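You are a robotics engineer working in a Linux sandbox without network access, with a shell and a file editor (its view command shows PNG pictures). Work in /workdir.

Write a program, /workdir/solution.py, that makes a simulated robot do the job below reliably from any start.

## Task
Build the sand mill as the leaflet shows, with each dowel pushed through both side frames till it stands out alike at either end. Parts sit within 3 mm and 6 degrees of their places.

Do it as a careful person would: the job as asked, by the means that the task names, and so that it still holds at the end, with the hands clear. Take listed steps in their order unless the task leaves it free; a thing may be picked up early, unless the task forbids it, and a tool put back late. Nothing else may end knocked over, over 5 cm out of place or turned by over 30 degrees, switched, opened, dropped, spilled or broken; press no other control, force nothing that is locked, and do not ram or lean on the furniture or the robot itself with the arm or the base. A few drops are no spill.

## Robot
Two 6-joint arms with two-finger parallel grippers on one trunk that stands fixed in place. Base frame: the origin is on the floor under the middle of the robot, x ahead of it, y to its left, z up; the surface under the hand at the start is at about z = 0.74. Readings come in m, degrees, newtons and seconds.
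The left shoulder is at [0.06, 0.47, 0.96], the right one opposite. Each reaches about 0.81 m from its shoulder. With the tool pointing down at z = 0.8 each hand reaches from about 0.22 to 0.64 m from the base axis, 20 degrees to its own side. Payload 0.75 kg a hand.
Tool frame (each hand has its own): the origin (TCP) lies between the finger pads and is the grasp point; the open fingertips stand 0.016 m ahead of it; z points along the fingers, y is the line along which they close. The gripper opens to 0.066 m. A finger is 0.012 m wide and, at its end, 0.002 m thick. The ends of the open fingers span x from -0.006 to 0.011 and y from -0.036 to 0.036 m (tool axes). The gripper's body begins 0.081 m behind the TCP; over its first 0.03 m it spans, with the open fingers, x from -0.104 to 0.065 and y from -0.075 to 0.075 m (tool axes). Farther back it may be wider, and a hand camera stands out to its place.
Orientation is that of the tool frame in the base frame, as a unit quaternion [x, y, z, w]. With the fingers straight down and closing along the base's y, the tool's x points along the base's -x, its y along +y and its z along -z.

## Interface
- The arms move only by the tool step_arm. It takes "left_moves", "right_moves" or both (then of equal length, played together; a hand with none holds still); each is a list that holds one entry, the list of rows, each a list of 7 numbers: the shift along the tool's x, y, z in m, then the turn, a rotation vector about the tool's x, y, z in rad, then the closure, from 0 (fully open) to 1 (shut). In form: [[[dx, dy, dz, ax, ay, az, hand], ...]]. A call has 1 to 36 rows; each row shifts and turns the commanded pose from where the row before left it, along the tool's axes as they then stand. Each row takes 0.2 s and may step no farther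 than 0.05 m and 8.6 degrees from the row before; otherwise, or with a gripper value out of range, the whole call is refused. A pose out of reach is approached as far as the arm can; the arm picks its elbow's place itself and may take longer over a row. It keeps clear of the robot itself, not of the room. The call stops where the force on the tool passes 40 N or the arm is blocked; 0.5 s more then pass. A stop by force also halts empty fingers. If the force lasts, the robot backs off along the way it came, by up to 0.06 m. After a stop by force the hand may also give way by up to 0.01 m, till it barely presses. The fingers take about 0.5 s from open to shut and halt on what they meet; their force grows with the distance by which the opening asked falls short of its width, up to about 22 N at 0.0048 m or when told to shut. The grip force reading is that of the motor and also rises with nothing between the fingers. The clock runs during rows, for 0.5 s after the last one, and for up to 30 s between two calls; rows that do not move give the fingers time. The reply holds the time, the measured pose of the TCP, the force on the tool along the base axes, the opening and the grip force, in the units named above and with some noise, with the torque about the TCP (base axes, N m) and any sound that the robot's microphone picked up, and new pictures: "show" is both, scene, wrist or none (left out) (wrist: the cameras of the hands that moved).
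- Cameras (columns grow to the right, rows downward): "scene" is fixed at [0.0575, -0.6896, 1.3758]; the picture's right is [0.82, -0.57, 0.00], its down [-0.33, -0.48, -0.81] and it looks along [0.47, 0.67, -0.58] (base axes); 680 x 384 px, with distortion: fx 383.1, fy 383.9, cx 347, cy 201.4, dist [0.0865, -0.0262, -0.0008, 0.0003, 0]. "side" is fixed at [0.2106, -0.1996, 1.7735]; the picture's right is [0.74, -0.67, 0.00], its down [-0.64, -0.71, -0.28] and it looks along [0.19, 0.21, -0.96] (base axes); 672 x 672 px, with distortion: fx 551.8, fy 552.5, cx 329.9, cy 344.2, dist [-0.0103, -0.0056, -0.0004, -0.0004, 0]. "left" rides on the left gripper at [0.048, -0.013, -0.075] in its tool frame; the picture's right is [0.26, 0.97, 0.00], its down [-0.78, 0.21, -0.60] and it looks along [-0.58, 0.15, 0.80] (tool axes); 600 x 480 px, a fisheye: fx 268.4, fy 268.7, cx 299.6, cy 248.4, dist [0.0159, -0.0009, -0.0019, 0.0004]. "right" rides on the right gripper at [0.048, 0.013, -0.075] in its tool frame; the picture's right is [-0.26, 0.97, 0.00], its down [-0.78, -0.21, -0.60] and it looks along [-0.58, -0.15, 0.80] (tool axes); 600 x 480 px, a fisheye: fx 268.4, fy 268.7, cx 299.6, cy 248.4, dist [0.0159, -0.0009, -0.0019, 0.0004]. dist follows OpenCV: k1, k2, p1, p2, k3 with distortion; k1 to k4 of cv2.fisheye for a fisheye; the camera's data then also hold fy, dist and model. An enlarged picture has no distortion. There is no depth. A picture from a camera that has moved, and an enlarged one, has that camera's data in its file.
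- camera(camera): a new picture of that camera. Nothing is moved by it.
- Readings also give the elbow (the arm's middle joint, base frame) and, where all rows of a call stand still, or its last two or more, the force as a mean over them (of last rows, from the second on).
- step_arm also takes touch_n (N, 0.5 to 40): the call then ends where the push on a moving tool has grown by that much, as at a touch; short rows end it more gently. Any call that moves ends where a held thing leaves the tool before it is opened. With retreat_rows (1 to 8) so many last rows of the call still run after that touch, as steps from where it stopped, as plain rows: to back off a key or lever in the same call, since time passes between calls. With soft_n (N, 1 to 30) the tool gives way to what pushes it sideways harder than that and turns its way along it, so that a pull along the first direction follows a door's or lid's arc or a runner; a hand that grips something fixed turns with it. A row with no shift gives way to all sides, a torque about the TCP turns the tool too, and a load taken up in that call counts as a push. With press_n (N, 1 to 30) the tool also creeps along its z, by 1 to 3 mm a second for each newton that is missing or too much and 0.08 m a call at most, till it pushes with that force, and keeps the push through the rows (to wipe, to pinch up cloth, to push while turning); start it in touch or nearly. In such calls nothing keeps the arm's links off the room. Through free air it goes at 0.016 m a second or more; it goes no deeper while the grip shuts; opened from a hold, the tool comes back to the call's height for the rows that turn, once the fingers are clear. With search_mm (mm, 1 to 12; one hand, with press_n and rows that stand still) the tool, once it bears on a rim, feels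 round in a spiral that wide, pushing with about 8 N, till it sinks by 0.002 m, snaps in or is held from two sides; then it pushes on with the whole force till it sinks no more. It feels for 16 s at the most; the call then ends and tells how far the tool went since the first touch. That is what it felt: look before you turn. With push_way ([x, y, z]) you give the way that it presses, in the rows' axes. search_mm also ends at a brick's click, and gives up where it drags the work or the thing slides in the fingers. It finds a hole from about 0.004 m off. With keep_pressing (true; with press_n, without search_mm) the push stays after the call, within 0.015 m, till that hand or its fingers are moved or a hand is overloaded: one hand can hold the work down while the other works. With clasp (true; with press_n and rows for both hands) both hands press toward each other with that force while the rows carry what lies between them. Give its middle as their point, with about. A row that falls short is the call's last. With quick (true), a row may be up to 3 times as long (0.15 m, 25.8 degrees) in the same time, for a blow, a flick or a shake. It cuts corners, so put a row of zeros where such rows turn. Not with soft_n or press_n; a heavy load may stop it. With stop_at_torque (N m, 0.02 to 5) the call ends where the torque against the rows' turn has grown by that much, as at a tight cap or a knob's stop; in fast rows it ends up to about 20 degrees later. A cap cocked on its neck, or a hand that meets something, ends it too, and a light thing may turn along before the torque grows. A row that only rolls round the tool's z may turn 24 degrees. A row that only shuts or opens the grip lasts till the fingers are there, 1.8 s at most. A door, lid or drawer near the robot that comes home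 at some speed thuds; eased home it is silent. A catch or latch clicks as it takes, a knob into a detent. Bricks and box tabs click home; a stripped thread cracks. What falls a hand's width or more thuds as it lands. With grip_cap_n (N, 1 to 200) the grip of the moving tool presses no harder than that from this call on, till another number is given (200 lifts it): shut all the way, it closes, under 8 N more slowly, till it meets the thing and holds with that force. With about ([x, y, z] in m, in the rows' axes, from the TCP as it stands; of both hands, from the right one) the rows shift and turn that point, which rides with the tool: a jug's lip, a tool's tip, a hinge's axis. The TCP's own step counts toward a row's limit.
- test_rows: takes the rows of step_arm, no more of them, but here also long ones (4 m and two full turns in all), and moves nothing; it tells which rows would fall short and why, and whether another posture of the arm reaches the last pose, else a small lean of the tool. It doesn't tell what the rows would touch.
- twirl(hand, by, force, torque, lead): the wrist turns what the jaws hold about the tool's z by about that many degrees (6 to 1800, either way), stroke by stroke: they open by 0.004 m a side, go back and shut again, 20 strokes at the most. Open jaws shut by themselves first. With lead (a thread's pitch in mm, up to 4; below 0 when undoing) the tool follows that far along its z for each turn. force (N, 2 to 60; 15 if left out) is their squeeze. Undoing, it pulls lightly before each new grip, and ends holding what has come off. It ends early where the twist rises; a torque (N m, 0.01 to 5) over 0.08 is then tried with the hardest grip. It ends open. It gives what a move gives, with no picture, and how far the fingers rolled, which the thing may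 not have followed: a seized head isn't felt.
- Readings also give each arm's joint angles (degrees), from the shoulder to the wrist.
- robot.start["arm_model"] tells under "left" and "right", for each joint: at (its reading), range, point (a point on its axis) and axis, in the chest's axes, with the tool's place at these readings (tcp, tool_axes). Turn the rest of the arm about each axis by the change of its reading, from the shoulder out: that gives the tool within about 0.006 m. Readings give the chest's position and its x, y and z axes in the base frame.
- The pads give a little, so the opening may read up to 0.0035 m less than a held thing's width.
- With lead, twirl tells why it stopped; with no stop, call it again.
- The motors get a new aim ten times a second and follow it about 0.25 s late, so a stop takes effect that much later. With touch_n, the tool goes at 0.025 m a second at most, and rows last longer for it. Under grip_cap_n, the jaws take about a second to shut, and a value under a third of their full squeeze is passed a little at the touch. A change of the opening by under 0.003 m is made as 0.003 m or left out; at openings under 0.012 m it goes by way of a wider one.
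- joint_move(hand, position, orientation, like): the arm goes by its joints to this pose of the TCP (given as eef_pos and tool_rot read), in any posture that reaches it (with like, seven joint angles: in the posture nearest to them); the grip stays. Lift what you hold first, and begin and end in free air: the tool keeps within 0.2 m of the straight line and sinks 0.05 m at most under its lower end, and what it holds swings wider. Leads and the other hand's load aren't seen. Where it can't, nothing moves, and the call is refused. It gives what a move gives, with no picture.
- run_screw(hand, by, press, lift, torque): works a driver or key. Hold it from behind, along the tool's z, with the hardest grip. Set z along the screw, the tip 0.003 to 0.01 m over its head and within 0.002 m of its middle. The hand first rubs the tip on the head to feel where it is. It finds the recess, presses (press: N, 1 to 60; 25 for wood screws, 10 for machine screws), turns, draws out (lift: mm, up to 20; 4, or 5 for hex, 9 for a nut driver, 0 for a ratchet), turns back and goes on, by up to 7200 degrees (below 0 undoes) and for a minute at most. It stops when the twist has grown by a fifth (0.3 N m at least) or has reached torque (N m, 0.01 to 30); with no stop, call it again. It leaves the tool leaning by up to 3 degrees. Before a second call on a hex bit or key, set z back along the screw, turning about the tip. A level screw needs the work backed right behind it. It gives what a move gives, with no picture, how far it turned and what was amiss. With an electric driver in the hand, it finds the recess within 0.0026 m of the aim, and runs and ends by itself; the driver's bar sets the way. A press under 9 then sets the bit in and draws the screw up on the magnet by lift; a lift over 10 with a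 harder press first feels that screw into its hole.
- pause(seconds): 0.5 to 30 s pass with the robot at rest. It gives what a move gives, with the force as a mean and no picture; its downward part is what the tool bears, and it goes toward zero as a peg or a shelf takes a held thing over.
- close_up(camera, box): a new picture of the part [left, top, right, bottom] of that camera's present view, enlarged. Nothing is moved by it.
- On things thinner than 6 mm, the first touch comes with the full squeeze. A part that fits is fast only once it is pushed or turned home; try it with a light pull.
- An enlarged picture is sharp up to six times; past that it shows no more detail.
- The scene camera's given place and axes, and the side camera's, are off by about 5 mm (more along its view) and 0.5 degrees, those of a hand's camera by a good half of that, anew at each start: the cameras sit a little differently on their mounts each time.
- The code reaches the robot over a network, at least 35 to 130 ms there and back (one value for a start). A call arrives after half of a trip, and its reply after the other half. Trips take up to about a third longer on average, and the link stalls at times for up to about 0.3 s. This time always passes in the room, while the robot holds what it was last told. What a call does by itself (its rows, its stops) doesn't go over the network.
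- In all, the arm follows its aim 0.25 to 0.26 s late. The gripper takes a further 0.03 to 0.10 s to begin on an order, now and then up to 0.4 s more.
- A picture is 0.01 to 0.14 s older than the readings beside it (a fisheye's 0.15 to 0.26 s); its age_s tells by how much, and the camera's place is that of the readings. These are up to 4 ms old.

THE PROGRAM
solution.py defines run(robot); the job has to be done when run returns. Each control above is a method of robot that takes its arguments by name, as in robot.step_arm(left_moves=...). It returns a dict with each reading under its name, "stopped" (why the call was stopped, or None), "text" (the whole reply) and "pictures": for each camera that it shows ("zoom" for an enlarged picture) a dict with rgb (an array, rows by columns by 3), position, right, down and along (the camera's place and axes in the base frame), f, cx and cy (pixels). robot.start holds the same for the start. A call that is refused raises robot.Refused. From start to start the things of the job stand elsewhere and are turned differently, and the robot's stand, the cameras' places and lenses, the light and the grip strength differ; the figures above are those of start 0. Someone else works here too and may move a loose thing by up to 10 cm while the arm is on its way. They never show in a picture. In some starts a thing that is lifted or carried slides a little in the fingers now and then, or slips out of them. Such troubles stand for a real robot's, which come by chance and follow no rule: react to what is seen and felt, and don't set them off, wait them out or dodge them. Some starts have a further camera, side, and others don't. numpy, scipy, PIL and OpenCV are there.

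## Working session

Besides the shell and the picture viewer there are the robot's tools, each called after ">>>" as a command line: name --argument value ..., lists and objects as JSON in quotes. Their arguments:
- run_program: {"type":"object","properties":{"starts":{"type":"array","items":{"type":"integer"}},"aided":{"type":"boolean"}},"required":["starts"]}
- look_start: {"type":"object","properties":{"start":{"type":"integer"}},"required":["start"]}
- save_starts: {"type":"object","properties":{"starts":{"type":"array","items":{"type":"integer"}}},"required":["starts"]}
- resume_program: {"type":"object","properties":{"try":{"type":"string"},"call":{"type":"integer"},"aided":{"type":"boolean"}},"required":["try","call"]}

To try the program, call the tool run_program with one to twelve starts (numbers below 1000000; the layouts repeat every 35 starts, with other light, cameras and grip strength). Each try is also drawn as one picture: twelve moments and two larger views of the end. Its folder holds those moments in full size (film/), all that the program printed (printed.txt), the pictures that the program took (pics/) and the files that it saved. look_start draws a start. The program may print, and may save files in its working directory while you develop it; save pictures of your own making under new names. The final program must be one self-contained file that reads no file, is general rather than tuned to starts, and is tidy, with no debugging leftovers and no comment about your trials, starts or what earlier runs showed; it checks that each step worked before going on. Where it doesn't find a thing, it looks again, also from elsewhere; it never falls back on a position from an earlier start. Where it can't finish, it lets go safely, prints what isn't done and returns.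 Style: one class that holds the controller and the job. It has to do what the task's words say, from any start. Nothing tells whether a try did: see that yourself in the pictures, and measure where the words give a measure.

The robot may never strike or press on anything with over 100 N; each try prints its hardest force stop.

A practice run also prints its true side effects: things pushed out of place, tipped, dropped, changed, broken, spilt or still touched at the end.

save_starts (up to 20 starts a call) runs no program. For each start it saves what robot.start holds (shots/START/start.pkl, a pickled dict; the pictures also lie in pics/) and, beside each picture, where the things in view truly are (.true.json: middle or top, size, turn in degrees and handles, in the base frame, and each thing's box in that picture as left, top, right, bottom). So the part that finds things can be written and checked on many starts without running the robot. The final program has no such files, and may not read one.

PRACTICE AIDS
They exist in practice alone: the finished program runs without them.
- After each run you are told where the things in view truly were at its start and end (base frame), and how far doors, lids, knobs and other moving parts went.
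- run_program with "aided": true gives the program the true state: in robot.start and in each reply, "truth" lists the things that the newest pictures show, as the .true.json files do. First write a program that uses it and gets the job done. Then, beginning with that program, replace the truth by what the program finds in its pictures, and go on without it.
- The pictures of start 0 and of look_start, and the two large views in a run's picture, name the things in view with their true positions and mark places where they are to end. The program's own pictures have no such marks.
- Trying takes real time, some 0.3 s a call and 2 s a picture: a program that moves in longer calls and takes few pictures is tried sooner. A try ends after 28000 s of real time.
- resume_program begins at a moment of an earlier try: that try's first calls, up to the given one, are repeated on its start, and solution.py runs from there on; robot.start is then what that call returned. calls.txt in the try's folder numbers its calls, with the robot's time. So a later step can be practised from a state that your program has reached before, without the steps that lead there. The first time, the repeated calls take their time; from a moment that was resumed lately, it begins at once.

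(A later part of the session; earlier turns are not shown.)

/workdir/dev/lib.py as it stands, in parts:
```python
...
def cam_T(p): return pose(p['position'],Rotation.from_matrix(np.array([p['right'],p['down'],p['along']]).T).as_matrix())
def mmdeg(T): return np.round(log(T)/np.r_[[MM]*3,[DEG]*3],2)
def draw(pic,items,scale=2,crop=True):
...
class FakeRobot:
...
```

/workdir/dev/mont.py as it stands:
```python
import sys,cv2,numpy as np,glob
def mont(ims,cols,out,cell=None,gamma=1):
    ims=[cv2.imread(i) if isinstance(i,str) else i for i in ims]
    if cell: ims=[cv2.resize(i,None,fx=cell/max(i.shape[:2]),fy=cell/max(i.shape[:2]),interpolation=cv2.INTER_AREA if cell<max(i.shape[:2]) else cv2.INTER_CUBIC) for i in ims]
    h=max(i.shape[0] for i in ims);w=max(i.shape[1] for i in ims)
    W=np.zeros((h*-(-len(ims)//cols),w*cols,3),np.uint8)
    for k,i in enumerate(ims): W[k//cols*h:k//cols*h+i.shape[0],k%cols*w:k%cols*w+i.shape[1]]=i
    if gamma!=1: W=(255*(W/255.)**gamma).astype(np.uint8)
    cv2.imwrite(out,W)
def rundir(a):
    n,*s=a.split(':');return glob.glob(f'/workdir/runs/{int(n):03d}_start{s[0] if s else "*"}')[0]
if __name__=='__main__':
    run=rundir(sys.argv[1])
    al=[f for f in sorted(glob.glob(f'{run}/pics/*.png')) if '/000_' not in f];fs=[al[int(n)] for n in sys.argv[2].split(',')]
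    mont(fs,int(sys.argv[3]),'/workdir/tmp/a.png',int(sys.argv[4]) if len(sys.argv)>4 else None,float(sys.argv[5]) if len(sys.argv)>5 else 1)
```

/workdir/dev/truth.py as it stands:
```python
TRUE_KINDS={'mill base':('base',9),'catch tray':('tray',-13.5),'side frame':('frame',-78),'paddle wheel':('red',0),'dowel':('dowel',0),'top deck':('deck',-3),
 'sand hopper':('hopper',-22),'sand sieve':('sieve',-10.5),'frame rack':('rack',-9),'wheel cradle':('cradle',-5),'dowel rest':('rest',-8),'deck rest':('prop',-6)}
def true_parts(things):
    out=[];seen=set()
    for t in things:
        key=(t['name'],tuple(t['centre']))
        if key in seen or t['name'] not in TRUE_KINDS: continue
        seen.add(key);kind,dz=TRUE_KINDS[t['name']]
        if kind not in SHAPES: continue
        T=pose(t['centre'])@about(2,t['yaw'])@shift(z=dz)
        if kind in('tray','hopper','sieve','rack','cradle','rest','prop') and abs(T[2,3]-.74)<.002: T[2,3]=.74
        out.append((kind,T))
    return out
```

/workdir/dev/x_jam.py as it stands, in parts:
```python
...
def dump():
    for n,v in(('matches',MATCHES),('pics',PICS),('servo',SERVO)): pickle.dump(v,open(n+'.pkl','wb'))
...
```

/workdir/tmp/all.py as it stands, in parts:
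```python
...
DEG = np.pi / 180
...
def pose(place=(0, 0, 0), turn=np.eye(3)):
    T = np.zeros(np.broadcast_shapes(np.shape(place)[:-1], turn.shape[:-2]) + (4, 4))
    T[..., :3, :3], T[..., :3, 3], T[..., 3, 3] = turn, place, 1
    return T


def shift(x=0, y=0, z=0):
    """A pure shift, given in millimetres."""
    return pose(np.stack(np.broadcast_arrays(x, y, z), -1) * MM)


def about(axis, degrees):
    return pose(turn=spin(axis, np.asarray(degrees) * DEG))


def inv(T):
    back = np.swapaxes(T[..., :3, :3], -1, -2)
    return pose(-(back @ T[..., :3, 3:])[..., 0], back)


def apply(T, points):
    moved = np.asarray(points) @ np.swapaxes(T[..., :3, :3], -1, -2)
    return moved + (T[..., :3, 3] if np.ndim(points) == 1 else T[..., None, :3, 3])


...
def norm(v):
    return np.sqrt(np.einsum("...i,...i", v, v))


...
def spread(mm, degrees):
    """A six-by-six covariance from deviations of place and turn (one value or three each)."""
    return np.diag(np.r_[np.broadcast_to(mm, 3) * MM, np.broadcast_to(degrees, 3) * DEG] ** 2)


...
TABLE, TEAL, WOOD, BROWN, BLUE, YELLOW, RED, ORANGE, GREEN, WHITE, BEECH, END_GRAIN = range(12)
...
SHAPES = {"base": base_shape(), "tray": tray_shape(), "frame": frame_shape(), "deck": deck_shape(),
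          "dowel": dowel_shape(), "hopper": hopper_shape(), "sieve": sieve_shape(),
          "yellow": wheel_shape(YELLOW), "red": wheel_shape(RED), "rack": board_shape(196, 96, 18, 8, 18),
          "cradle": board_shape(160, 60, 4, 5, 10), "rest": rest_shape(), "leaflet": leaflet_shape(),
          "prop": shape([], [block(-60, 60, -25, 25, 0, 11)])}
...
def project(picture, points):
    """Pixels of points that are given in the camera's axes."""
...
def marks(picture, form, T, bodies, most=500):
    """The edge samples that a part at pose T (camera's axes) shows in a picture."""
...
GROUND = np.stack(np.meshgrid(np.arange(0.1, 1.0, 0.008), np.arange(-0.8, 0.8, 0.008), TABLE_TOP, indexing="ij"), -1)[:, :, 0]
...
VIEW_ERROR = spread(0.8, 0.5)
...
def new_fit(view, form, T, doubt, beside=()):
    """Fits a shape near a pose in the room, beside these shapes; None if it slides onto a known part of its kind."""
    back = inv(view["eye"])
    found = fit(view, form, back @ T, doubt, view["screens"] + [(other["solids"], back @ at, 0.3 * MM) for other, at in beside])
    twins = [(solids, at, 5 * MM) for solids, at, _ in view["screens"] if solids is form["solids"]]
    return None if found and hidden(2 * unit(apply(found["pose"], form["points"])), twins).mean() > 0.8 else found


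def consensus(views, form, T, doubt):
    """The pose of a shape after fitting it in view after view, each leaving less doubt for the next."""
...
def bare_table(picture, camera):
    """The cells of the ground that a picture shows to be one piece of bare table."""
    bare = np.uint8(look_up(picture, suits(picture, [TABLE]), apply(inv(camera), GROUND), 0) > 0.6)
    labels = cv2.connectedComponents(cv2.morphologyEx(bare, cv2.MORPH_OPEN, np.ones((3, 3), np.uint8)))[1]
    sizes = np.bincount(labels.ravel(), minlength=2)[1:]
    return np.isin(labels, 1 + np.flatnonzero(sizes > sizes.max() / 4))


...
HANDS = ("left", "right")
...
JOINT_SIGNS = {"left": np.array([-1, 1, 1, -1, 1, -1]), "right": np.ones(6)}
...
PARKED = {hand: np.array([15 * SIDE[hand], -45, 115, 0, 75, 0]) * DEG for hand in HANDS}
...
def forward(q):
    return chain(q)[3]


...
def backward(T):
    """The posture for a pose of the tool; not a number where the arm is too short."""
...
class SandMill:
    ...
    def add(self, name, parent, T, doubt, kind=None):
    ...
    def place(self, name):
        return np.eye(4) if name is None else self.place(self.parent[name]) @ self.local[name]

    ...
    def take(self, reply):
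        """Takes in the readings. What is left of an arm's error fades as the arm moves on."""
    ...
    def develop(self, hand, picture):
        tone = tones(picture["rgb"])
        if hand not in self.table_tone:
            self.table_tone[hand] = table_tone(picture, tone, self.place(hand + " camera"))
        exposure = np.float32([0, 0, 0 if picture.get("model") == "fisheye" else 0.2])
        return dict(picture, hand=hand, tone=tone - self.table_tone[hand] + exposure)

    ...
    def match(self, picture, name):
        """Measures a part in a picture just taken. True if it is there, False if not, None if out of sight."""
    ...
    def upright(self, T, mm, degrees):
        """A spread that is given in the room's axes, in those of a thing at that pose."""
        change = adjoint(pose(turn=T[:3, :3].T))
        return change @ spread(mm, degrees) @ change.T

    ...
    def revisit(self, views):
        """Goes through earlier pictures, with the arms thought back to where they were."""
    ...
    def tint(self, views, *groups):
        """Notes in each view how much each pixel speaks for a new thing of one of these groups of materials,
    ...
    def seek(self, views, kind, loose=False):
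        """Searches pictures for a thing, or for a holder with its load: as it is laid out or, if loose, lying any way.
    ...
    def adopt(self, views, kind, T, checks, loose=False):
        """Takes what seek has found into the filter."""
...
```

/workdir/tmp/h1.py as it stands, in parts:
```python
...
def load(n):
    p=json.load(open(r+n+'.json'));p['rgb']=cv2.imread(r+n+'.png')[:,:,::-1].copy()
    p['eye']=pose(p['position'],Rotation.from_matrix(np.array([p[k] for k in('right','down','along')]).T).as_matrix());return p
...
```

```bash
cd /workdir; cat src/d_arm.py | head -120; cat src/d_holds.py
```

```text
# ---------------------------------------------------------------- the arms

HANDS = ("left", "right")
OTHER = {"left": "right", "right": "left"}
SIDE = {"left": 1, "right": -1}
JOINT_SIGNS = {"left": np.array([-1, 1, 1, -1, 1, -1]), "right": np.ones(6)}
# The range that is used: inside the stops, and clear of a straight elbow and a straight wrist.
JOINT_LOW = np.array([-100, -99, 22, -170, 15, -170]) * DEG
JOINT_HIGH = np.array([100, 66, 170, 170, 121, 170]) * DEG
UPPER_ARM, FOREARM, HAND = np.array([0.05955, 0, 0.3]), 0.3, 0.1997
FULL_OPENING = 66
PARKED = {hand: np.array([15 * SIDE[hand], -45, 115, 0, 75, 0]) * DEG for hand in HANDS}
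COMPLIANCE = np.array([0.2, 0.165, 0.143, 0.5, 0.5, 0.5]) * DEG


def chain(q):
    """Each joint's axes, the elbow, the wrist and the tool's pose, all seen from the shoulder."""
    turns = [spin(2, q[..., 0])]
    for joint, axis in enumerate((1, 1, 2, 1, 2), 1):
        turns.append(turns[-1] @ spin(axis, q[..., joint]))
    elbow = turns[1] @ UPPER_ARM
    wrist = elbow + FOREARM * turns[2][..., 2]
    return turns, elbow, wrist, pose(wrist + HAND * turns[5][..., 2], turns[5])


def forward(q):
    return chain(q)[3]


def jacobian(q):
    """How the tool moves, in its own axes, with each joint."""
    turns, elbow, wrist, T = chain(q)
    axes = np.array([turn[:, axis] for turn, axis in zip(turns, (2, 1, 1, 2, 1, 2))])
    levers = T[:3, 3] - np.array([0 * elbow, 0 * elbow, elbow, wrist, wrist, wrist])
    return np.c_[np.cross(axes, levers) @ T[:3, :3], axes @ T[:3, :3]].T


def backward(T):
    """The posture for a pose of the tool; not a number where the arm is too short."""
    wrist = T[..., :3, 3] - HAND * T[..., :3, 2]
    upper, kink = norm(UPPER_ARM), np.arctan2(UPPER_ARM[0], UPPER_ARM[2])
    cosine = (norm(wrist) ** 2 - upper ** 2 - FOREARM ** 2) / (2 * upper * FOREARM)
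    bend = np.arccos(np.where(np.abs(cosine) < 1, cosine, np.nan))
    waist = np.arctan2(wrist[..., 1], wrist[..., 0])
    shoulder = (np.arctan2(norm(wrist[..., :2]), wrist[..., 2]) - kink
                - np.arctan2(FOREARM * np.sin(bend), upper + FOREARM * np.cos(bend)))
    M = spin(1, -shoulder - bend - kink) @ spin(2, -waist) @ T[..., :3, :3]
    return np.stack([waist, shoulder, bend + kink, np.arctan2(M[..., 1, 2], M[..., 0, 2]),
                     np.arccos(np.clip(M[..., 2, 2], -1, 1)), np.arctan2(M[..., 2, 1], -M[..., 2, 0])], -1)


def wrist_reach(q):
    """How far the wrist is ahead of the waist's axis; right over it, the waist's angle would be undefined."""
    return UPPER_ARM[0] * np.cos(q[..., 1]) + UPPER_ARM[2] * np.sin(q[..., 1]) + FOREARM * np.sin(q[..., 1] + q[..., 2])


def strain(q):
    """A cost that grows toward the ends of the joints' range; infinite beyond them."""
    room = np.minimum(q - JOINT_LOW, JOINT_HIGH - q) / (np.array([20, 12, 25, 25, 20, 25]) * DEG)
    room[..., 0] = np.minimum(room[..., 0], (wrist_reach(q) - 0.07) / 0.04)
    room = np.nan_to_num(room, nan=-1)
    return np.where(room.min(-1) < 0, np.inf, (np.maximum(1 - room, 0) ** 2).sum(-1))


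def aims_for(q, way):
    """The poses to ask for, so that the soft joints, which sag and stick, come to these postures going that way."""
    turns, elbow, wrist, T = chain(q)
    weights = ((elbow / 2, 7.8, 2), ((elbow + wrist) / 2, 6.9, 4), (0.55 * wrist + 0.45 * T[..., :3, 3], 7.8, 6))
    torque = np.zeros(q.shape)
    for joint, (axis, pivot) in enumerate(((1, 0), (1, elbow), (2, wrist), (1, wrist)), 1):
        for place, weight, joints in weights:
            if joint < joints:
                torque[..., joint] -= weight * np.cross(turns[joint][..., axis], place - pivot)[..., 2]
    friction = (np.abs(torque) * [0, 0.118, 0.11, 0, 0, 0] + [0.16, -0.02, 0, 0.1, 0.17, 0.12]) * DEG
    return forward(q - torque * COMPLIANCE + way * friction)


def finger_section(depth):
    """Across a finger, that many millimetres behind its tip: x from and to, y from and to."""
    half, middle = np.interp(depth, (0, 66, 74), (5.5, 27.5, 19)), np.interp(depth, (0, 66), (3.5, 0.5))
    return middle - half, middle + half, 0.1 * min(depth, 66), np.interp(depth, (0, 49, 66), (2, 23.6, 25.5))


def finger_balls():
    balls = []
    for depth in (1.5, 5, 10, 16, 24, 34, 46, 60, 76):
        x0, x1, y0, y1 = finger_section(depth)
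        radius = (y1 - y0) / 2
        count = 1 + int(np.ceil((x1 - x0 - 2 * radius) / (radius + 4)))
        balls += [(x, y0 + radius, 16 - depth, radius) for x in np.linspace(x0 + radius, x1 - radius, count)]
    return np.array(balls)


def finger_shape(sign):
    depths = (0, 20, 49, 66, 88)
    return shape([], [np.vstack([block(*finger_section(d), 16 - d, 16 - d) for d in ends]) * [1, sign, 1]
                      for ends in zip(depths, depths[1:])])


def palm_shape(sign):
    return shape([], [block(-20, 20, -75, 75, -100, -73), block(47, 66, -10 - 13 * sign, 10 - 13 * sign, -95, -75),
                      block(-104, -55, -21, 21, -133, -90), block(-55, 0, -15, 15, -135, -105),
                      block(-30, 30, -32, 32, -220, -100)])


FINGER_BALLS = finger_balls()
FINGERS = {sign: finger_shape(sign) for sign in (1, -1)}
PALMS = {hand: palm_shape(SIDE[hand]) for hand in HANDS}
LINK = shape([], [block(-30, 45, -35, 35, -20, 300)])
TRUNK = [block(-200, 172, -620, 620, 770, 835), block(-40, 140, 380, 560, 835, 1000), block(-40, 140, -560, -380, 835, 1000)]
BODY, FURNITURE = shape([], TRUNK), shape([], [block(100, 1100, -900, 900, 700, 740), *TRUNK])
SITE = shape([], [block(-132, 132, -86, 86, -18, 170)])
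UNKNOWN = shape([], [block(200, 1100, -900, 900, 500, 740)])


def hand_balls(hand, opening):
    """Balls (x, y, z, radius; tool axes, metres) that fill the gripper, opened that many millimetres."""
    finger = FINGER_BALLS + [0, opening / 2, 0, 0]


# ---------------------------------------------------------------- ways to hold the parts

SLACK = 14


def pinches(points, closing, way, width, bite, tilts, cost=0.0, rolls=(0, 180)):
    """Holds that close along an axis on one of these points. The fingers come along the given way, or
    tilted about that axis, and their tips reach past the point by the bite."""
    axes = pose(turn=np.column_stack([np.cross(closing, way), closing, way]))
    pad = np.array([3.5, 0, 16 - bite])
    return [(shift(*point) @ axes @ about(1, tilt) @ about(2, roll) @ shift(*-pad), width, pad * MM, cost)
            for point in points for tilt in tilts for roll in rolls]


def hold_set(kind, holds, axis=None, flip=None):
    """Keeps the holds in which the hand is clear of the part. A round part has an axis; flip is an axis
    about which half a turn leaves the part as it was."""
    own = boxes_of([(SHAPES[kind], np.eye(4))])
    kept = []
    for hold in holds:
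        balls = hand_balls("left", min(hold[1] + SLACK, FULL_OPENING))
        if (box_gaps(apply(hold[0], balls[:, :3]), own) - balls[:, 3]).min() > 1.5 * MM:
            kept.append(hold)
    return dict(zip(("tool", "width", "pad", "cost"), map(np.array, zip(*kept))), axis=axis, flip=flip)


def symmetries(kind, step=10):
    holds = HOLDS[kind]
    turns = np.eye(4)[None] if holds["axis"] is None else about(holds["axis"], np.arange(0, 360, step))
    return turns if holds["flip"] is None else np.concatenate([turns, turns @ about(holds["flip"], 180)])


def wheel_holds(kind):
    return hold_set(kind, pinches([(0, 0, 22)], Y, -Z, 38, 6, [0], rolls=[0])
                    + pinches([(0, -16, 0)], X, Y, 56, 8, (0, 20, 40), 1), axis=1, flip=2)


def cup_holds(kind, height, bite):
    return hold_set(kind, pinches([(0, 0, height)], X, -Z, 54, bite, range(0, 181, 15)), axis=2)


# The dowel's first hold is the one that it is pushed in with: at its very end, the camera facing its tip.
HOLDS = {
    "base": hold_set("base", pinches([(0, 37.8, -5)], Y, -Z, 36.4, 4, range(-45, 46, 15))
                     + pinches([(-25, 37.8, -5), (25, 37.8, -5)], Y, -Z, 36.4, 4, range(-45, 46, 15), 1.5)
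                     + pinches([(78.3, 0, -5)], X, -Z, 47.4, 4, range(-45, 46, 15), 1.5), flip=2),
    "tray": hold_set("tray", pinches([(0, 0, 21.5)], Y, -Z, 38, 4.5, range(-60, 61, 15))
                     + pinches([(-32, 0, 21), (32, 0, 21)], Y, -Z, 38, 5, range(-60, 61, 30), 1)
                     + pinches([(52.7, 0, 23)], X, -Z, 2.6, 5, range(-45, 46, 15), 2)
                     + pinches([(-32, 0, 8), (32, 0, 8)], Y, Z, 38, 5, (-30, 0, 30), 1)
                     + pinches([(-32, 16, 13.5), (32, 16, 13.5)], Z, -Y, 27, 5, (-30, 0, 30), 1), flip=2),
    "frame": hold_set("frame", pinches([(-10, 0, 90)], Y, -Z, 6, 8, range(-30, 46, 15))
                      + pinches([(-42, 0, 92), (10, 0, 52)], Y, -Z, 6, 8, range(-30, 46, 15), 1)
                      + pinches([(-74, 0, 120), (74, 0, 120), (-74, 0, 60), (74, 0, 60)], Y, -Z, 6, 8, range(-90, 91, 45), 2)
                      + [hold for way in (Y, -Y) for hold in pinches([(5, 0, 51.5)], Z, way, 31, 1.5, (-20, 0, 20), 5)
                         + pinches([(74, 0, 90)], X, way, 32, 1.5, (-20, 0, 20), 6)]),
    "deck": hold_set("deck", pinches([(0, 0, 3)], Y, -Z, 54, 6, range(-45, 46, 15))
                     + pinches([(-25, 0, 3), (25, 0, 3)], Y, -Z, 54, 6, range(-45, 46, 15), 1)
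                     + pinches([(-14, 22, 3), (-14, -22, 3)], Y, -Z, 10.5, 4, range(-45, 46, 15), 2)
                     + [hold for way in (Z, -Z) for hold in
                        pinches([(-28, 0, 3), (0, 0, 3), (28, 0, 3)], Y, way, 54, 1.5, (0,), 4)]),
    "dowel": hold_set("dowel", pinches([(0, -40.5, 0)], X, -Z, 10, 6.5, [57], rolls=[0])
                      + pinches([(0, 12, 0)], X, -Z, 10, 5, range(-30, 31, 15), 0.3)
                      + pinches([(0, 40, 0)], X, -Z, 10, 5, range(-30, 31, 15), 0.6)
                      + pinches([(0, 25, 0)], X, -Z, 10, 3, range(-30, 31, 15), 1), axis=1, flip=2),
    "yellow": wheel_holds("yellow"), "red": wheel_holds("red"),
    "hopper": cup_holds("hopper", 36, 6), "sieve": cup_holds("sieve", 14, 4)}
# The poses of the tool whose shut fingertips touch the middle of a dowel's end.
FINGERTIPS = shift(y=-48) @ pose(turn=HOLDS["dowel"]["tool"][0, :3, :3]) @ about(1, [0, -20, -10, 10]) @ shift(-8, 0, -16)
# Above the deck, there is room to grip a dowel till it is so many millimetres short of its place.
SHORT = 5
PUSHING = shift(y=-SHORT) @ HOLDS["dowel"]["tool"][0]
# A dowel is twisted to and fro by so many degrees as it is pushed; by less where there is no room.
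SWINGS = (12, 9, 6)
# Through a wheel a dowel is led downhill by so many degrees, on its way in and on its way out.
SLOPE_IN, SLOPE_OUT = 0.7, -1.2
# A wheel waits for its dowel so many millimetres off the middle, its hub close behind the nearer frame.
HUB_REACH = 1.5
# How a frame moves as it leans by one degree in its slots.
LEANING = adjoint(shift(z=-6)) @ np.r_[0, 0, 0, X * DEG]


def straddles(xs, middle, height, opening):
    """Braces from above with open fingers: the tool's pose on the base, for a push along its y; the opening; a cost."""
    return [(shift(x, middle, height) @ about(1, tilt) @ about(0, 180) @ about(2, roll) @ shift(-3.5, 0, -16), opening, 0)
            for x in xs for tilt in range(-30, 31, 15) for roll in (0, 180)]


def props():
    """Braces with shut fingertips against the posts of the far frame."""
    tools = pointing(*np.array(np.meshgrid((-130, -110, -90, -70, -50), (60, 80), (0, 90, 180, 270))).reshape(3, -1))
    foremost = apply(tools, block(-5.5, 5.5, -2, 2, 0, 0))[..., 1].min(1)
    return [(shift(x, 28 - y, 116) @ tool @ shift(-3.5, 0, -16), 0, 2) for x in (-74, 74) for tool, y in zip(tools, foremost)]


# Bare frames are held by two tabs, each with one finger; once the deck joins them, one touch holds both.
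BRACES = {decked: [np.array(column) for column in zip(*braces)] for decked, braces in (
    (False, straddles((-74, 74), 6, 157, 45.6)), (True, straddles((-35, 0, 35), -5.3, 139, FULL_OPENING) + props()))}
```

```bash
cd /workdir; export OMP_NUM_THREADS=1 OPENBLAS_NUM_THREADS=1; cat > dev/offline.py <<'E'
"""Rebuilds views of a final-build run (no log) from its pictures' json; calibrates on the base."""
import sys,json;sys.path.insert(0,'/workdir/dev')
exec(open('/workdir/dev/lib.py').read())
from mont import mont,rundir
def say(*a): 
    if VERBOSE: print(*a)
VERBOSE=True
class Off:
    def __init__(s,run,start):
        s.d=rundir(run)+'/pics/';s.start=pickle.load(open(f'/workdir/shots/{start}/start.pkl','rb'))
        s.m=SandMill(FakeRobot(s.start));s.mount={h:s.m.local[h+' camera'].copy() for h in HANDS}
    def view(s,n,opening=.066):
        m=s.m;hand=n.split('_')[1];p=json.load(open(s.d+n+'.json'));p['rgb']=cv2.imread(s.d+n+'.png')[:,:,::-1].copy()
        reply=dict(s.start)
        for h in HANDS:
            T=cam_T(p)@inv(s.mount[h]) if h==hand else pose(m.shoulder[h])@forward(PARKED[h])
            q=backward(pose(-m.shoulder[h])@T)
            reply[h+'_eef_pos']=T[:3,3];reply[h+'_tool_rot']=Rotation.from_matrix(T[:3,:3]).as_quat()
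            reply[h+'_joint angles']=np.insert(q/JOINT_SIGNS[h]/DEG,2,0);reply[h+'_opening']=opening
        m.take(reply)
        if hand not in m.table_tone: m.develop(hand,s.start['pictures'][hand])
        return dict(m.develop(hand,p),reply=reply,eye=m.place(hand+' camera'),name=n)
    def calibrate(s,views):
        m=s.m
        (e,*found),view=max(((m.seek([v],'base'),v) for v in views),key=lambda v:v[0][0]);print('base',e)
        m.adopt([view],'base',*found)
        for _ in range(2):
            for v in m.revisit(sorted(views,key=lambda v:norm((v['eye']-m.place('base'))[:3,3]))): print(v['name'],m.match(v,'base'),end='; ')
        bare=sum(bare_table(v,v['eye']) for v in m.revisit(views));m.table=ConvexHull(GROUND[bare>0][:,:2]).equations
E
cat > tmp/h2.py <<'E'
exec(open('/workdir/dev/offline.py').read())
o=Off('76:1036',1036);m=o.m
names='591_left 594_left 596_left 598_left 602_right 605_right 607_right 609_right 612_left 614_left 616_left 618_left 621_right 623_right 625_right 627_right 630_left 633_left 636_left 638_left 640_right 642_right 644_right 646_right'.split()
S=[o.view(n,.03 if k<8 else .066) for k,n in enumerate(names)];F=[o.view(n) for n in '555_left 558_left 560_left 562_left'.split()]
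VERBOSE=False
o.calibrate(S[:1]+S[3:5]+S[8:9]+F[2:])
for kind in('rack','hopper','sieve'):
    e,*found=m.seek(S[:16],kind,True);print(kind,e)
    if e>.6: m.adopt(S[:16],kind,*found,True);print(mmdeg(m.place(kind)),m.place(kind)[:3,3])
pickle.dump((m,S,F),open('/workdir/tmp/h2.pkl','wb'))
VERBOSE=True
print(m.seek(F,'red',True)[0]);print(m.seek(S[:8],'red',True)[0]);print(m.seek(S[:16],'red',True)[0])
E
time python3 tmp/h2.py
```

```text
base 0Traceback (most recent call last):
  File "/workdir/tmp/h2.py", line 6, in <module>
    o.calibrate(S[:1]+S[3:5]+S[8:9]+F[2:])
    ~~~~~~~~~~~^^^^^^^^^^^^^^^^^^^^^^^^^^^
  File "<string>", line 26, in calibrate
  File "/workdir/tmp/all.py", line 1575, in adopt
    T = T if kind in LOADS else checks[0][1]
                                ~~~~~~^^^
TypeError: 'NoneType' object is not subscriptable

real	0m2.313s
user	0m2.054s
sys	0m0.223s
```

```bash
cd /workdir; export OMP_NUM_THREADS=1 OPENBLAS_NUM_THREADS=1; cat >> dev/offline.py <<'E'
    def by_truth(s,start,views,kinds=('rack','cradle','sieve','deck')):
        m=s.m
        for kind,T in true_parts(layout_things(start)):
            if kind in kinds: m.add(kind,None,T,spread((1.5,1.5,.5),(.1,.1,1)),kind)
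        for _ in range(3):
            for v in m.revisit(views):
                r=[m.match(v,k) for k in kinds if k in m.kind]
                if _==2: print(v['name'],r,end='; ')
        bare=sum(bare_table(v,v['eye']) for v in m.revisit(views));m.table=ConvexHull(GROUND[bare>0][:,:2]).equations
E
cat > tmp/h2.py <<'E'
exec(open('/workdir/dev/offline.py').read())
o=Off('76:1036',1036);m=o.m
names='591_left 594_left 596_left 598_left 602_right 605_right 607_right 609_right 612_left 614_left 616_left 618_left 621_right 623_right 625_right 627_right 630_left 633_left 636_left 638_left 640_right 642_right 644_right 646_right'.split()
S=[o.view(n,.03 if k<8 else .066) for k,n in enumerate(names)];F=[o.view(n) for n in '555_left 558_left 560_left 562_left'.split()]
VERBOSE=False
o.by_truth(1036,[S[2],S[6],S[11],S[10],F[3]]+S+F)
for kind in('hopper',):
    e,*found=m.seek(S[:16],kind,True);print(kind,e)
    if e>.6: m.adopt(S[:16],kind,*found,True);print(mmdeg(m.place(kind)),m.place(kind)[:3,3])
for _ in range(2):
  for v in m.revisit(S+F): [m.match(v,k) for k in list(m.kind)]
print(m.place('hopper'),m.offsets)
pickle.dump((m.__dict__|{'robot':None},S,F),open('/workdir/tmp/h2.pkl','wb'))
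VERBOSE=True
print(m.seek(F,'red',True)[0]);print(m.seek(S[:8],'red',True)[0]);print(m.seek(S[:16],'red',True)[0])
E
time python3 tmp/h2.py
```

```text
596_left [True, None, True, None]; 607_right [None, True, True, True]; 618_left [True, None, True, None]; 616_left [True, None, None, None]; 562_left [True, None, None, None]; 591_left [None, True, None, True]; 594_left [True, None, True, True]; 596_left [True, None, True, None]; 598_left [None, None, False, None]; 602_right [True, True, True, None]; 605_right [True, True, True, True]; 607_right [None, True, True, True]; 609_right [True, True, None, None]; 612_left [True, None, True, None]; 614_left [True, True, True, True]; 616_left [True, None, None, None]; 618_left [True, None, True, None]; 621_right [True, True, True, True]; 623_right [True, None, True, True]; 625_right [None, True, True, True]; 627_right [True, True, None, True]; 630_left [None, True, True, True]; 633_left [True, True, True, True]; 636_left [True, True, True, True]; 638_left [True, None, None, None]; 640_right [True, None, True, None]; 642_right [True, None, True, True]; 644_right [None, True, None, True]; 646_right [None, True, None, True]; 555_left [True, True, None, None]; 558_left [True, True, False, False]; 560_left [True, None, False, None]; 562_left [True, None, None, None]; hopper 1.3564404991990842
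[367.65 381.72 742.07   6.79   0.14   0.52] [0.3676 0.3817 0.7421]
[[ 0.9994 -0.0336  0.0094  0.3681]
 [ 0.0345  0.9921 -0.1202  0.3821]
 [-0.0053  0.1205  0.9927  0.7423]
 [ 0.      0.      0.      1.    ]] {'left': array([-0.0056, -0.0006, -0.0026, -0.0062,  0.0284, -0.0227]), 'right': array([-0.0076, -0.0032, -0.0053, -0.0113,  0.0274, -0.051 ])}
   merits [0.19 0.19 0.19 0.19 0.19 0.18 0.18 0.17 0.17 0.17 0.15 0.14]
   sighting red 0.0 m0.19 [373.32 330.68  95.65] 90
   sighting red 0.0 m0.19 [370.67 324.18 -18.16] 90
   sighting red 0.0 m0.19 [372.05 330.03 -56.15] 90
   sighting red 0.0 m0.19 [378.94 330.68  58.7 ] 90
   sighting red 0.0 m0.18 [377.83 330.03  39.86] 90
   sighting red 0.0 m0.17 [374.59 328.1  -74.23] 90
   sighting red 0.0 m0.17 [379.   330.48  20.79] 90
   sighting red 0.0 m0.15 [379.74 323.04 -41.3 ] 90
   merits [ 0.15  0.14  0.14  0.14  0.13 -0.09 -0.1  -0.16 -0.16 -0.16 -0.19 -0.26]
   sighting red 0.1 m0.15 [373.48 333.21   0.  ] 0
0.095730041021793
   merits [0.21 0.2  0.19 0.19 0.19 0.19 0.18 0.18 0.18 0.17 0.17 0.17]
   sighting red 0.0 m0.21 [377.82 325.7   10.53] 90
   sighting red 0.0 m0.20 [379.04 324.76  27.74] 90
   sighting red 0.0 m0.19 [379.54 325.14 -14.91] 90
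   sighting red 0.0 m0.18 [378.48 326.39  74.95] 90
   sighting red 0.0 m0.18 [375.52 333.16 -78.44] 90
   sighting red 0.0 m0.17 [373.54 327.16 -60.85] 90
   merits [ 0.16  0.16  0.16  0.15  0.15  0.15  0.05  0.03 -0.09 -0.2  -0.2  -0.21]
   sighting red 0.1 m0.16 [374.48 320.86   0.  ] 0
0.12035403919182508
   merits [0.05 0.04 0.04 0.03 0.03 0.03 0.02 0.01 0.01 0.01 0.01 0.  ]
   merits [ 0.53 -0.05 -0.05 -0.05 -0.05 -0.16 -0.16 -0.16 -0.19 -0.19 -0.2  -0.22]
   sighting red 0.0 m0.53 [ 540.96 -362.42    0.  ] 0
0
real	0m22.344s
user	0m20.496s
sys	0m1.794s
```

```bash
cd /workdir; export OMP_NUM_THREADS=1 OPENBLAS_NUM_THREADS=1; cat > tmp/h3.py <<'E'
exec(open('/workdir/dev/offline.py').read())
D,S,F=pickle.load(open('/workdir/tmp/h2.pkl','rb'));m=SandMill.__new__(SandMill);m.__dict__.update(D)
V=F+[S[0],S[3],S[8],S[11],S[4],S[19]];m.tint(V,[RED]);form=SHAPES['red']
best=None
for a in (0,15,30):
  for tilt in (0,-8,8):
    T=shift(376,327,763)@about(0,90+tilt)@about(1,a)
    T=consensus(V,form,T,m.upright(T,(3,3,2),(5,5,8)))
    fits=[new_fit(v,form,T,VIEW_ERROR) for v in V];e=sum(map(support,fits))
    print(a,tilt,round(e,2),T[:3,3],T[:3,1],[f and round(float(f['share']),2) for f in fits])
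    if best is None or e>best[0]: best=e,T
T=best[1];ims=[]
for v in V:
    c=project(v,apply(inv(v['eye']),T[:3,3]));im=draw(v,[(form,inv(v['eye'])@T,v['screens'])],4,False)
    x,y=np.clip(4*c-220,0,[1960,1480]).astype(int);ims.append(im[y:y+440,x:x+440].copy())
    s=marks(v,form,inv(v['eye'])@T,v['screens'])
    if s:
        px=np.rint(s['pixel']-1.5*s['normal']).astype(int);t=v['tone'][px[:,1],px[:,0]];print(v['name'],len(t),np.percentile(t,[15,50,85],axis=0).T.round(2).tolist())
mont(ims,4,'/workdir/tmp/a.png');pickle.dump(T,open('/workdir/tmp/h3.pkl','wb'))
E
time python3 tmp/h3.py; grep -n "def watch" -A22 src/*.py
```

```text
0 0 -2.04 [0.3754 0.3259 0.7642] [ 0.0166 -0.0847  0.9963] [0.42, 0.59, 0.6, 0.3, 0.52, 0.41, 0.32, 0.63, 0.59, 0.46]
0 -8 -1.89 [0.3754 0.3259 0.7642] [ 0.0137 -0.0818  0.9966] [0.43, 0.59, 0.6, 0.29, 0.52, 0.41, 0.31, 0.64, 0.6, 0.46]
0 8 -1.6 [0.3754 0.3259 0.7642] [ 0.0167 -0.0859  0.9962] [0.42, 0.59, 0.6, 0.29, 0.52, 0.41, 0.33, 0.66, 0.6, 0.46]
15 0 -1.81 [0.3753 0.3259 0.7643] [ 0.0111 -0.0806  0.9967] [0.41, 0.61, 0.6, 0.31, 0.52, 0.4, 0.31, 0.65, 0.59, 0.46]
15 -8 -1.58 [0.3753 0.3258 0.7643] [ 0.0131 -0.0844  0.9963] [0.41, 0.61, 0.6, 0.32, 0.51, 0.4, 0.33, 0.64, 0.58, 0.46]
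15 8 -1.76 [0.3753 0.3258 0.7643] [ 0.0133 -0.0846  0.9963] [0.41, 0.61, 0.6, 0.3, 0.51, 0.4, 0.33, 0.64, 0.58, 0.46]
30 0 -1.94 [0.3753 0.3258 0.7643] [ 0.0141 -0.085   0.9963] [0.41, 0.6, 0.6, 0.3, 0.51, 0.4, 0.33, 0.64, 0.59, 0.46]
30 -8 -1.94 [0.3753 0.3259 0.7643] [ 0.0117 -0.0809  0.9967] [0.41, 0.61, 0.59, 0.3, 0.52, 0.41, 0.31, 0.65, 0.58, 0.46]
30 8 -1.44 [0.3753 0.3258 0.7643] [ 0.0134 -0.085   0.9963] [0.41, 0.61, 0.6, 0.33, 0.51, 0.4, 0.33, 0.64, 0.59, 0.46]
555_left 95 [[0.17, 0.32, 1.07], [-0.1, -0.08, -0.06], [-1.02, -0.21, -0.11]]
558_left 89 [[0.25, 0.49, 0.97], [-0.1, -0.08, -0.02], [-0.99, -0.27, -0.11]]
560_left 154 [[0.21, 0.42, 0.97], [-0.11, -0.08, -0.04], [-0.73, -0.26, -0.06]]
562_left 104 [[0.15, 0.28, 1.02], [-0.1, -0.08, -0.06], [-1.01, -0.2, -0.12]]
591_left 103 [[0.21, 0.31, 0.62], [-0.11, -0.08, -0.03], [-1.09, -0.25, -0.18]]
598_left 114 [[0.2, 0.34, 1.01], [-0.11, -0.09, -0.06], [-0.85, -0.19, -0.1]]
612_left 139 [[0.16, 0.26, 0.74], [-0.11, -0.09, -0.06], [-0.82, -0.17, -0.09]]
618_left 88 [[0.28, 0.51, 1.26], [-0.1, -0.07, -0.03], [-0.93, -0.52, -0.2]]
602_right 90 [[0.25, 0.43, 0.9], [-0.11, -0.07, 0.0], [-1.25, -0.48, -0.17]]
638_left 122 [[0.19, 0.32, 0.95], [-0.1, -0.09, -0.07], [-0.53, -0.18, -0.08]]
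src/h_handle.py:46:    def watch(self, hand, focus, names, keep_clear=()):
src/h_handle.py-47-        """Brings a hand to where it sees these parts well. False if it finds no such place."""
src/h_handle.py-48-        if self.closure[hand] and not self.held(hand):
src/h_handle.py-49-            self.set_opening(hand, FULL_OPENING)
src/h_handle.py-50-        for k, q in enumerate(self.viewpoints(hand, focus, names, keep_clear)[:5]):
src/h_handle.py-51-            stops = [] if np.allclose(q, self.q[hand], atol=0.7 * DEG) else self.route(hand, q, 1 + k // 2)
src/h_handle.py-52-            if stops is not None:
src/h_handle.py-53-                self.travel(hand, stops)
src/h_handle.py-54-                return True
src/h_handle.py-55-        return False
src/h_handle.py-56-
src/h_handle.py-57-    def grip(self, hand, name, hold, grasp, askew=np.eye(4)):
src/h_handle.py-58-        """Goes to a part, looking at it on the way in, and shuts the fingers on it."""
src/h_handle.py-59-        width = HOLDS[self.kind[name]]["width"][hold]
src/h_handle.py-60-        opening = min(width + SLACK, FULL_OPENING)
src/h_handle.py-61-        back = self.joints(hand, self.place(name) @ grasp @ shift(z=-60))
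src/h_handle.py-62-        wide = self.gaps(hand, back, self.obstacles(hand), FULL_OPENING) > 8 * MM
src/h_handle.py-63-        self.set_opening(hand, FULL_OPENING if wide else opening)
src/h_handle.py-64-        self.go(hand, back, self.parent[name] not in HANDS)
src/h_handle.py-65-        if not self.look(hand, name, close=True)[0]:
src/h_handle.py-66-            raise Setback(f"the {name} isn't where it was", name)
src/h_handle.py-67-        self.set_opening(hand, opening)
src/h_handle.py-68-        self.line(hand, self.place(name) @ grasp @ shift(z=-20), 0.5)
real	0m4.187s
user	0m3.378s
sys	0m0.656s
```

View /workdir/tmp/a.png

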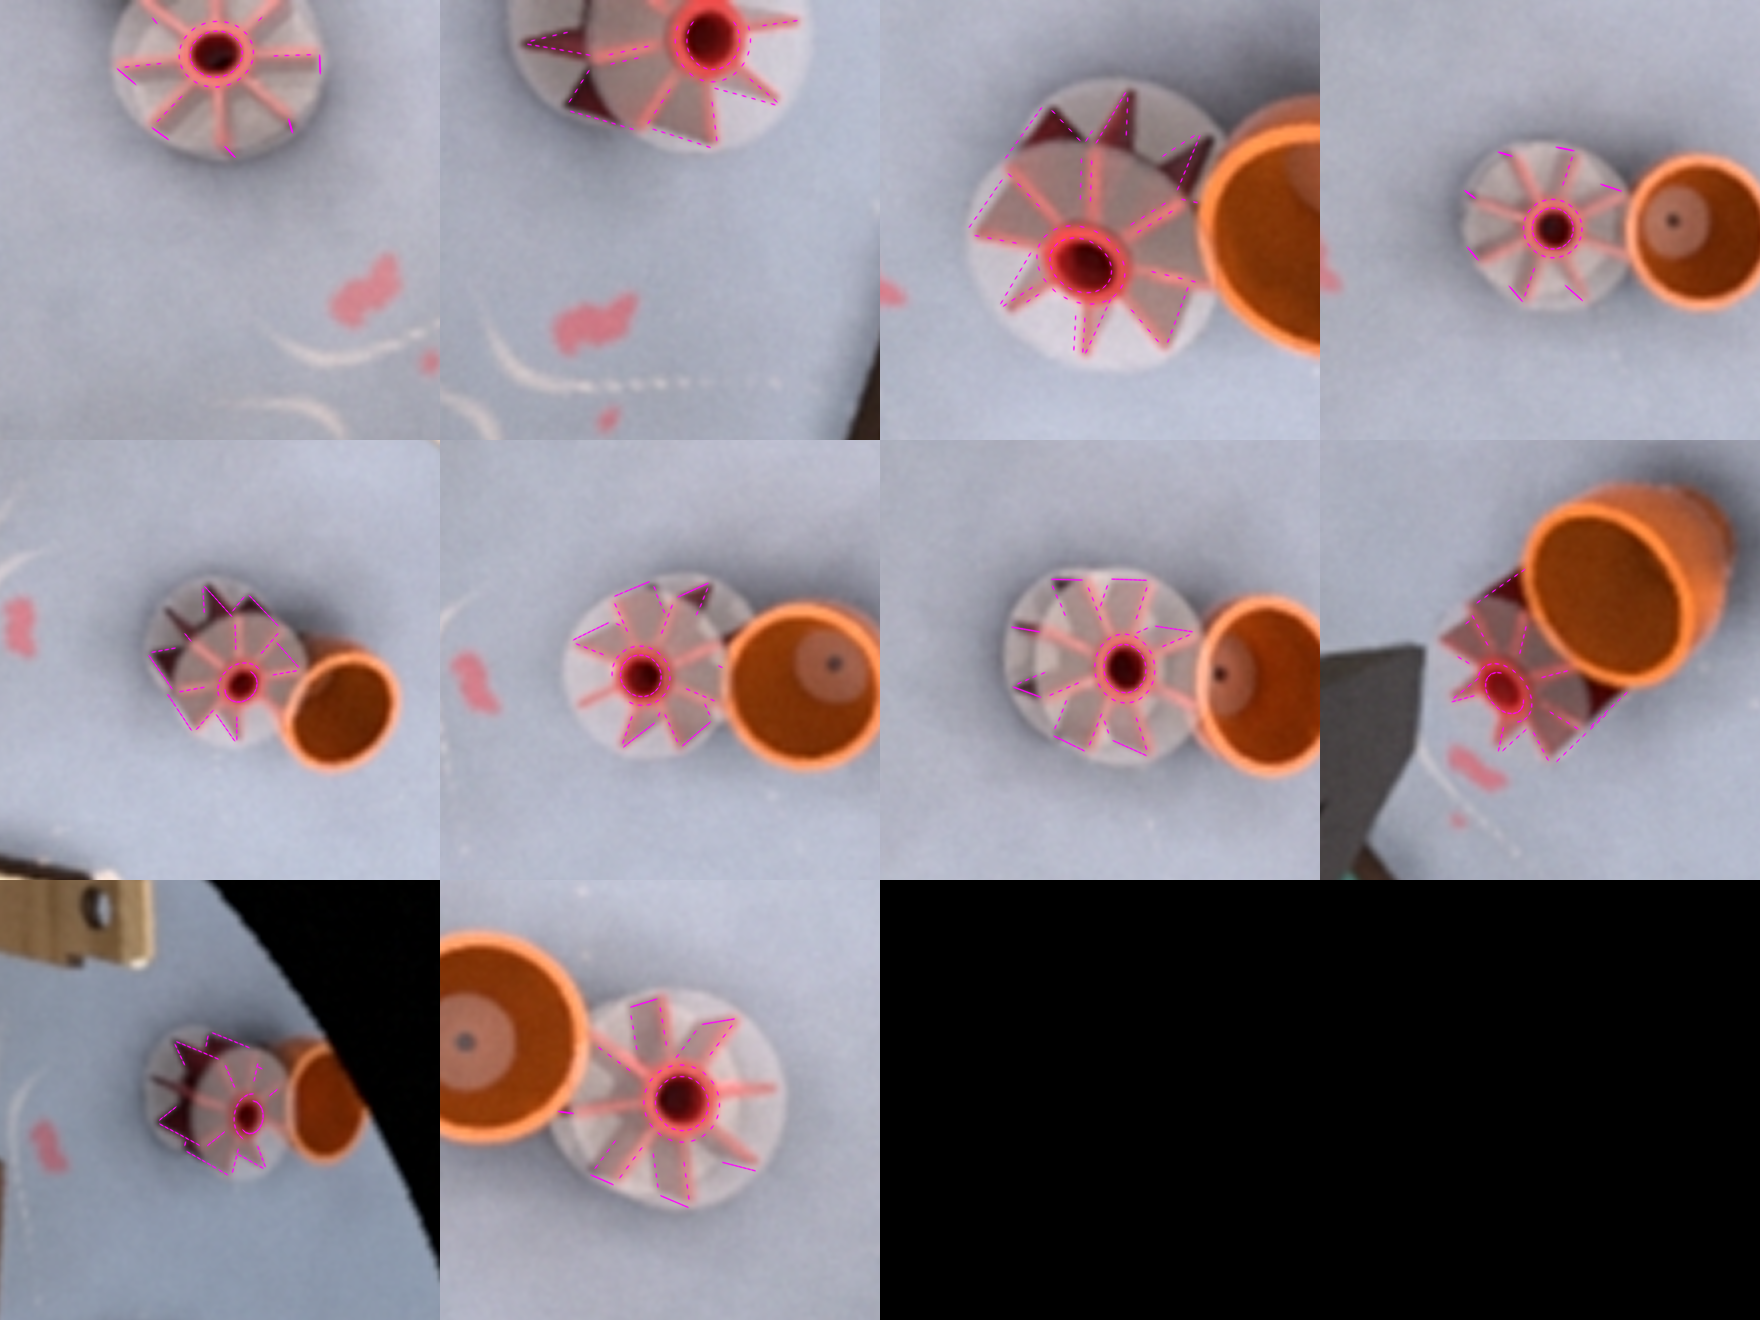

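```bash
cd /workdir; grep -a "FOUND \(red\|yellow\)" runs/*/log.txt | python3 -c "
import sys,re,numpy as np
from scipy.spatial.transform import Rotation as R
for l in sys.stdin:
    g=re.search(r'FOUND (\w+) \[([^\]]*)\] *(\S*)',l)
    if not g: continue
    v=np.array(g[2].split(),float)
    up=R.from_rotvec(np.radians(v[3:])).as_matrix()[2,1]
    if abs(up)>.3: print(l.split(':')[0],l.split(':')[1][:14],g[1],v[:3],round(up,2),g[3])
"; grep -a -c "find \(red\|yellow\)" runs/*/log.txt | grep -v ":0"; ls runs/076_start1036/pics | grep png | head -150 | tr '\n' ' '
```

```text
runs/036_start0/log.txt [302 522s] FOU yellow [564.6 473.5 759.4] 1.0 5.9
runs/039_start44/log.txt [462 794s] FOU yellow [ 539.9 -449.   759.3] 1.0 9.0
runs/041_start55/log.txt [1035 1488s] F red [ 362.3 -410.9  761.4] 1.0 4.4
runs/041_start57/log.txt [434 760s] FOU yellow [ 598.1 -257.1  760.1] 1.0 19.9
runs/042_start66/log.txt [559 875s] FOU red [ 421.  -275.1  760.1] 1.0 5.8
runs/067_start93/log.txt [383 649s] FOU yellow [ 391.7 -483.   760.4] 1.0 7.6
runs/067_start95/log.txt [583 950s] FOU red [638.  168.4 760.2] 1.0 5.0
runs/067_start96/log.txt [363 607s] FOU yellow [ 235.5 -404.6  760.4] 1.0 4.0
runs/073_start1018/log.txt [243 385s] FOU yellow [524.2 144.8 760.4] 1.0 6.6
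runs/074_start1023/log.txt [49 119s] FOUN red [ 514.2 -237.7  760.1] 1.0 6.5
runs/074_start1024/log.txt [530 879s] FOU red [ 421.5 -195.2  760.2] -1.0 5.5
runs/074_start1025/log.txt [483 922s] FOU yellow [ 348.1 -404.   762.5] -0.99 5.0
runs/074_start1026/log.txt [583 1005s] FO red [ 467.3 -290.2  760.2] 1.0 5.3
runs/074_start1028/log.txt [546 955s] FOU red [ 422.8 -159.4  764. ] 0.98 5.6
runs/036_start0/log.txt:2
runs/039_start37/log.txt:2
runs/039_start39/log.txt:4
runs/039_start41/log.txt:1
runs/039_start44/log.txt:1
runs/039_start45/log.txt:3
runs/040_start50/log.txt:1
runs/041_start53/log.txt:1
runs/041_start55/log.txt:1
runs/041_start57/log.txt:1
runs/042_start61/log.txt:1
runs/042_start66/log.txt:1
runs/058_start83/log.txt:6
runs/058_start89/log.txt:1
runs/067_start93/log.txt:1
runs/067_start95/log.txt:4
runs/067_start96/log.txt:1
runs/069_start106/log.txt:1
runs/073_start1017/log.txt:1
runs/073_start1018/log.txt:2
runs/074_start1023/log.txt:2
runs/074_start1024/log.txt:1
runs/074_start1025/log.txt:3
runs/074_start1026/log.txt:4
runs/074_start1028/log.txt:2
runs/075_start1033/log.txt:1
000_left.png 000_right.png 000_scene.png 000_side.png 006_left.png 008_left.png 011_left.png 013_left.png 017_right.png 019_right.png 022_right.png 024_right.png 028_left.png 032_right.png 038_left.png 041_left.png 048_left.png 052_left.png 058_left.png 063_left.png 064_zoom.png 068_left.png 073_left.png 076_left.png 080_right.png 081_zoom.png 082_zoom.png 084_right.png 085_left.png 094_left.png 096_right.png 099_right.png 100_zoom.png 101_zoom.png 102_left.png 103_right.png 104_left.png 105_right.png 110_left.png 113_left.png 118_left.png 122_left.png 123_right.png 124_zoom.png 126_right.png 127_left.png 139_left.png 140_right.png 145_right.png 146_zoom.png 147_left.png 148_right.png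 149_left.png 150_right.png 156_left.png 159_left.png 164_left.png 170_left.png 172_right.png 173_zoom.png 176_right.png 177_left.png 188_left.png 189_right.png 195_right.png 196_zoom.png 197_left.png 198_right.png 199_left.png 200_right.png 203_left.png 207_right.png 210_right.png 211_zoom.png 214_right.png 219_right.png 221_right.png 227_right.png 228_zoom.png 231_right.png 232_zoom.png 235_right.png 239_right.png 243_right.png 246_left.png 247_zoom.png 250_left.png 256_left.png 259_left.png 264_right.png 265_zoom.png 268_right.png 275_right.png 278_right.png 285_left.png 289_left.png 291_left.png 295_left.png 296_zoom.png 299_left.png 303_left.png 305_left.png 310_left.png 317_left.png 319_left.png 323_right.png 330_left.png 331_zoom.png 334_left.png 338_left.png 348_right.png 351_left.png 353_left.png 355_right.png 356_left.png 366_right.png 367_zoom.png 368_left.png 369_zoom.png 372_left.png 378_left.png 379_zoom.png 380_right.png 381_zoom.png 390_left.png 391_right.png 392_left.png 396_left.png 397_right.png 399_left.png 400_right.png 402_left.png 403_right.png 405_left.png 406_right.png 408_left.png 409_right.png 411_left.png 412_right.png 414_left.png 415_right.png 418_left.png 419_right.png 421_left.png 422_right.png 424_left.png 425_right.png 427_left.png 428_right.png 430_left.png 
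```

```bash
cd /workdir; export OMP_NUM_THREADS=1 OPENBLAS_NUM_THREADS=1; cp -r src src_bak_0745; cat > tmp/h4.py <<'E'
exec(open('/workdir/dev/offline.py').read())
D,S,F=pickle.load(open('/workdir/tmp/h2.pkl','rb'));m=SandMill.__new__(SandMill);m.__dict__.update(D)
v=F[2];im=v['rgb'].astype(float);T=pickle.load(open('/workdir/tmp/h3.pkl','rb'))
list(m.revisit([v]));c=project(v,apply(inv(v['eye']),T[:3,3]));print(c)
x,y=(c-45).astype(int);a=cv2.resize(v['rgb'][y:y+90,x:x+90,::-1],None,fx=10,fy=10,interpolation=0)
for k in range(0,90,10):
    cv2.putText(a,str(x+k),(k*10,12),0,.45,(0,0,0));cv2.putText(a,str(y+k),(0,k*10+10),0,.45,(0,0,0))
v=S[8];b=cv2.resize(v['rgb'][50:140,270:360,::-1],None,fx=10,fy=10,interpolation=0)
for k in range(0,90,10):
    cv2.putText(b,str(270+k),(k*10,12),0,.45,(0,0,0));cv2.putText(b,str(50+k),(0,k*10+10),0,.45,(0,0,0))
mont([a,b],2,'/workdir/tmp/a.png');print(m.table_tone)
E
python3 tmp/h4.py
```

```text
[397.4075 129.6919]
{'left': array([-0.0232,  0.0807,  5.2002], dtype=float32), 'right': array([-0.0638,  0.1009,  5.0693], dtype=float32)}
```

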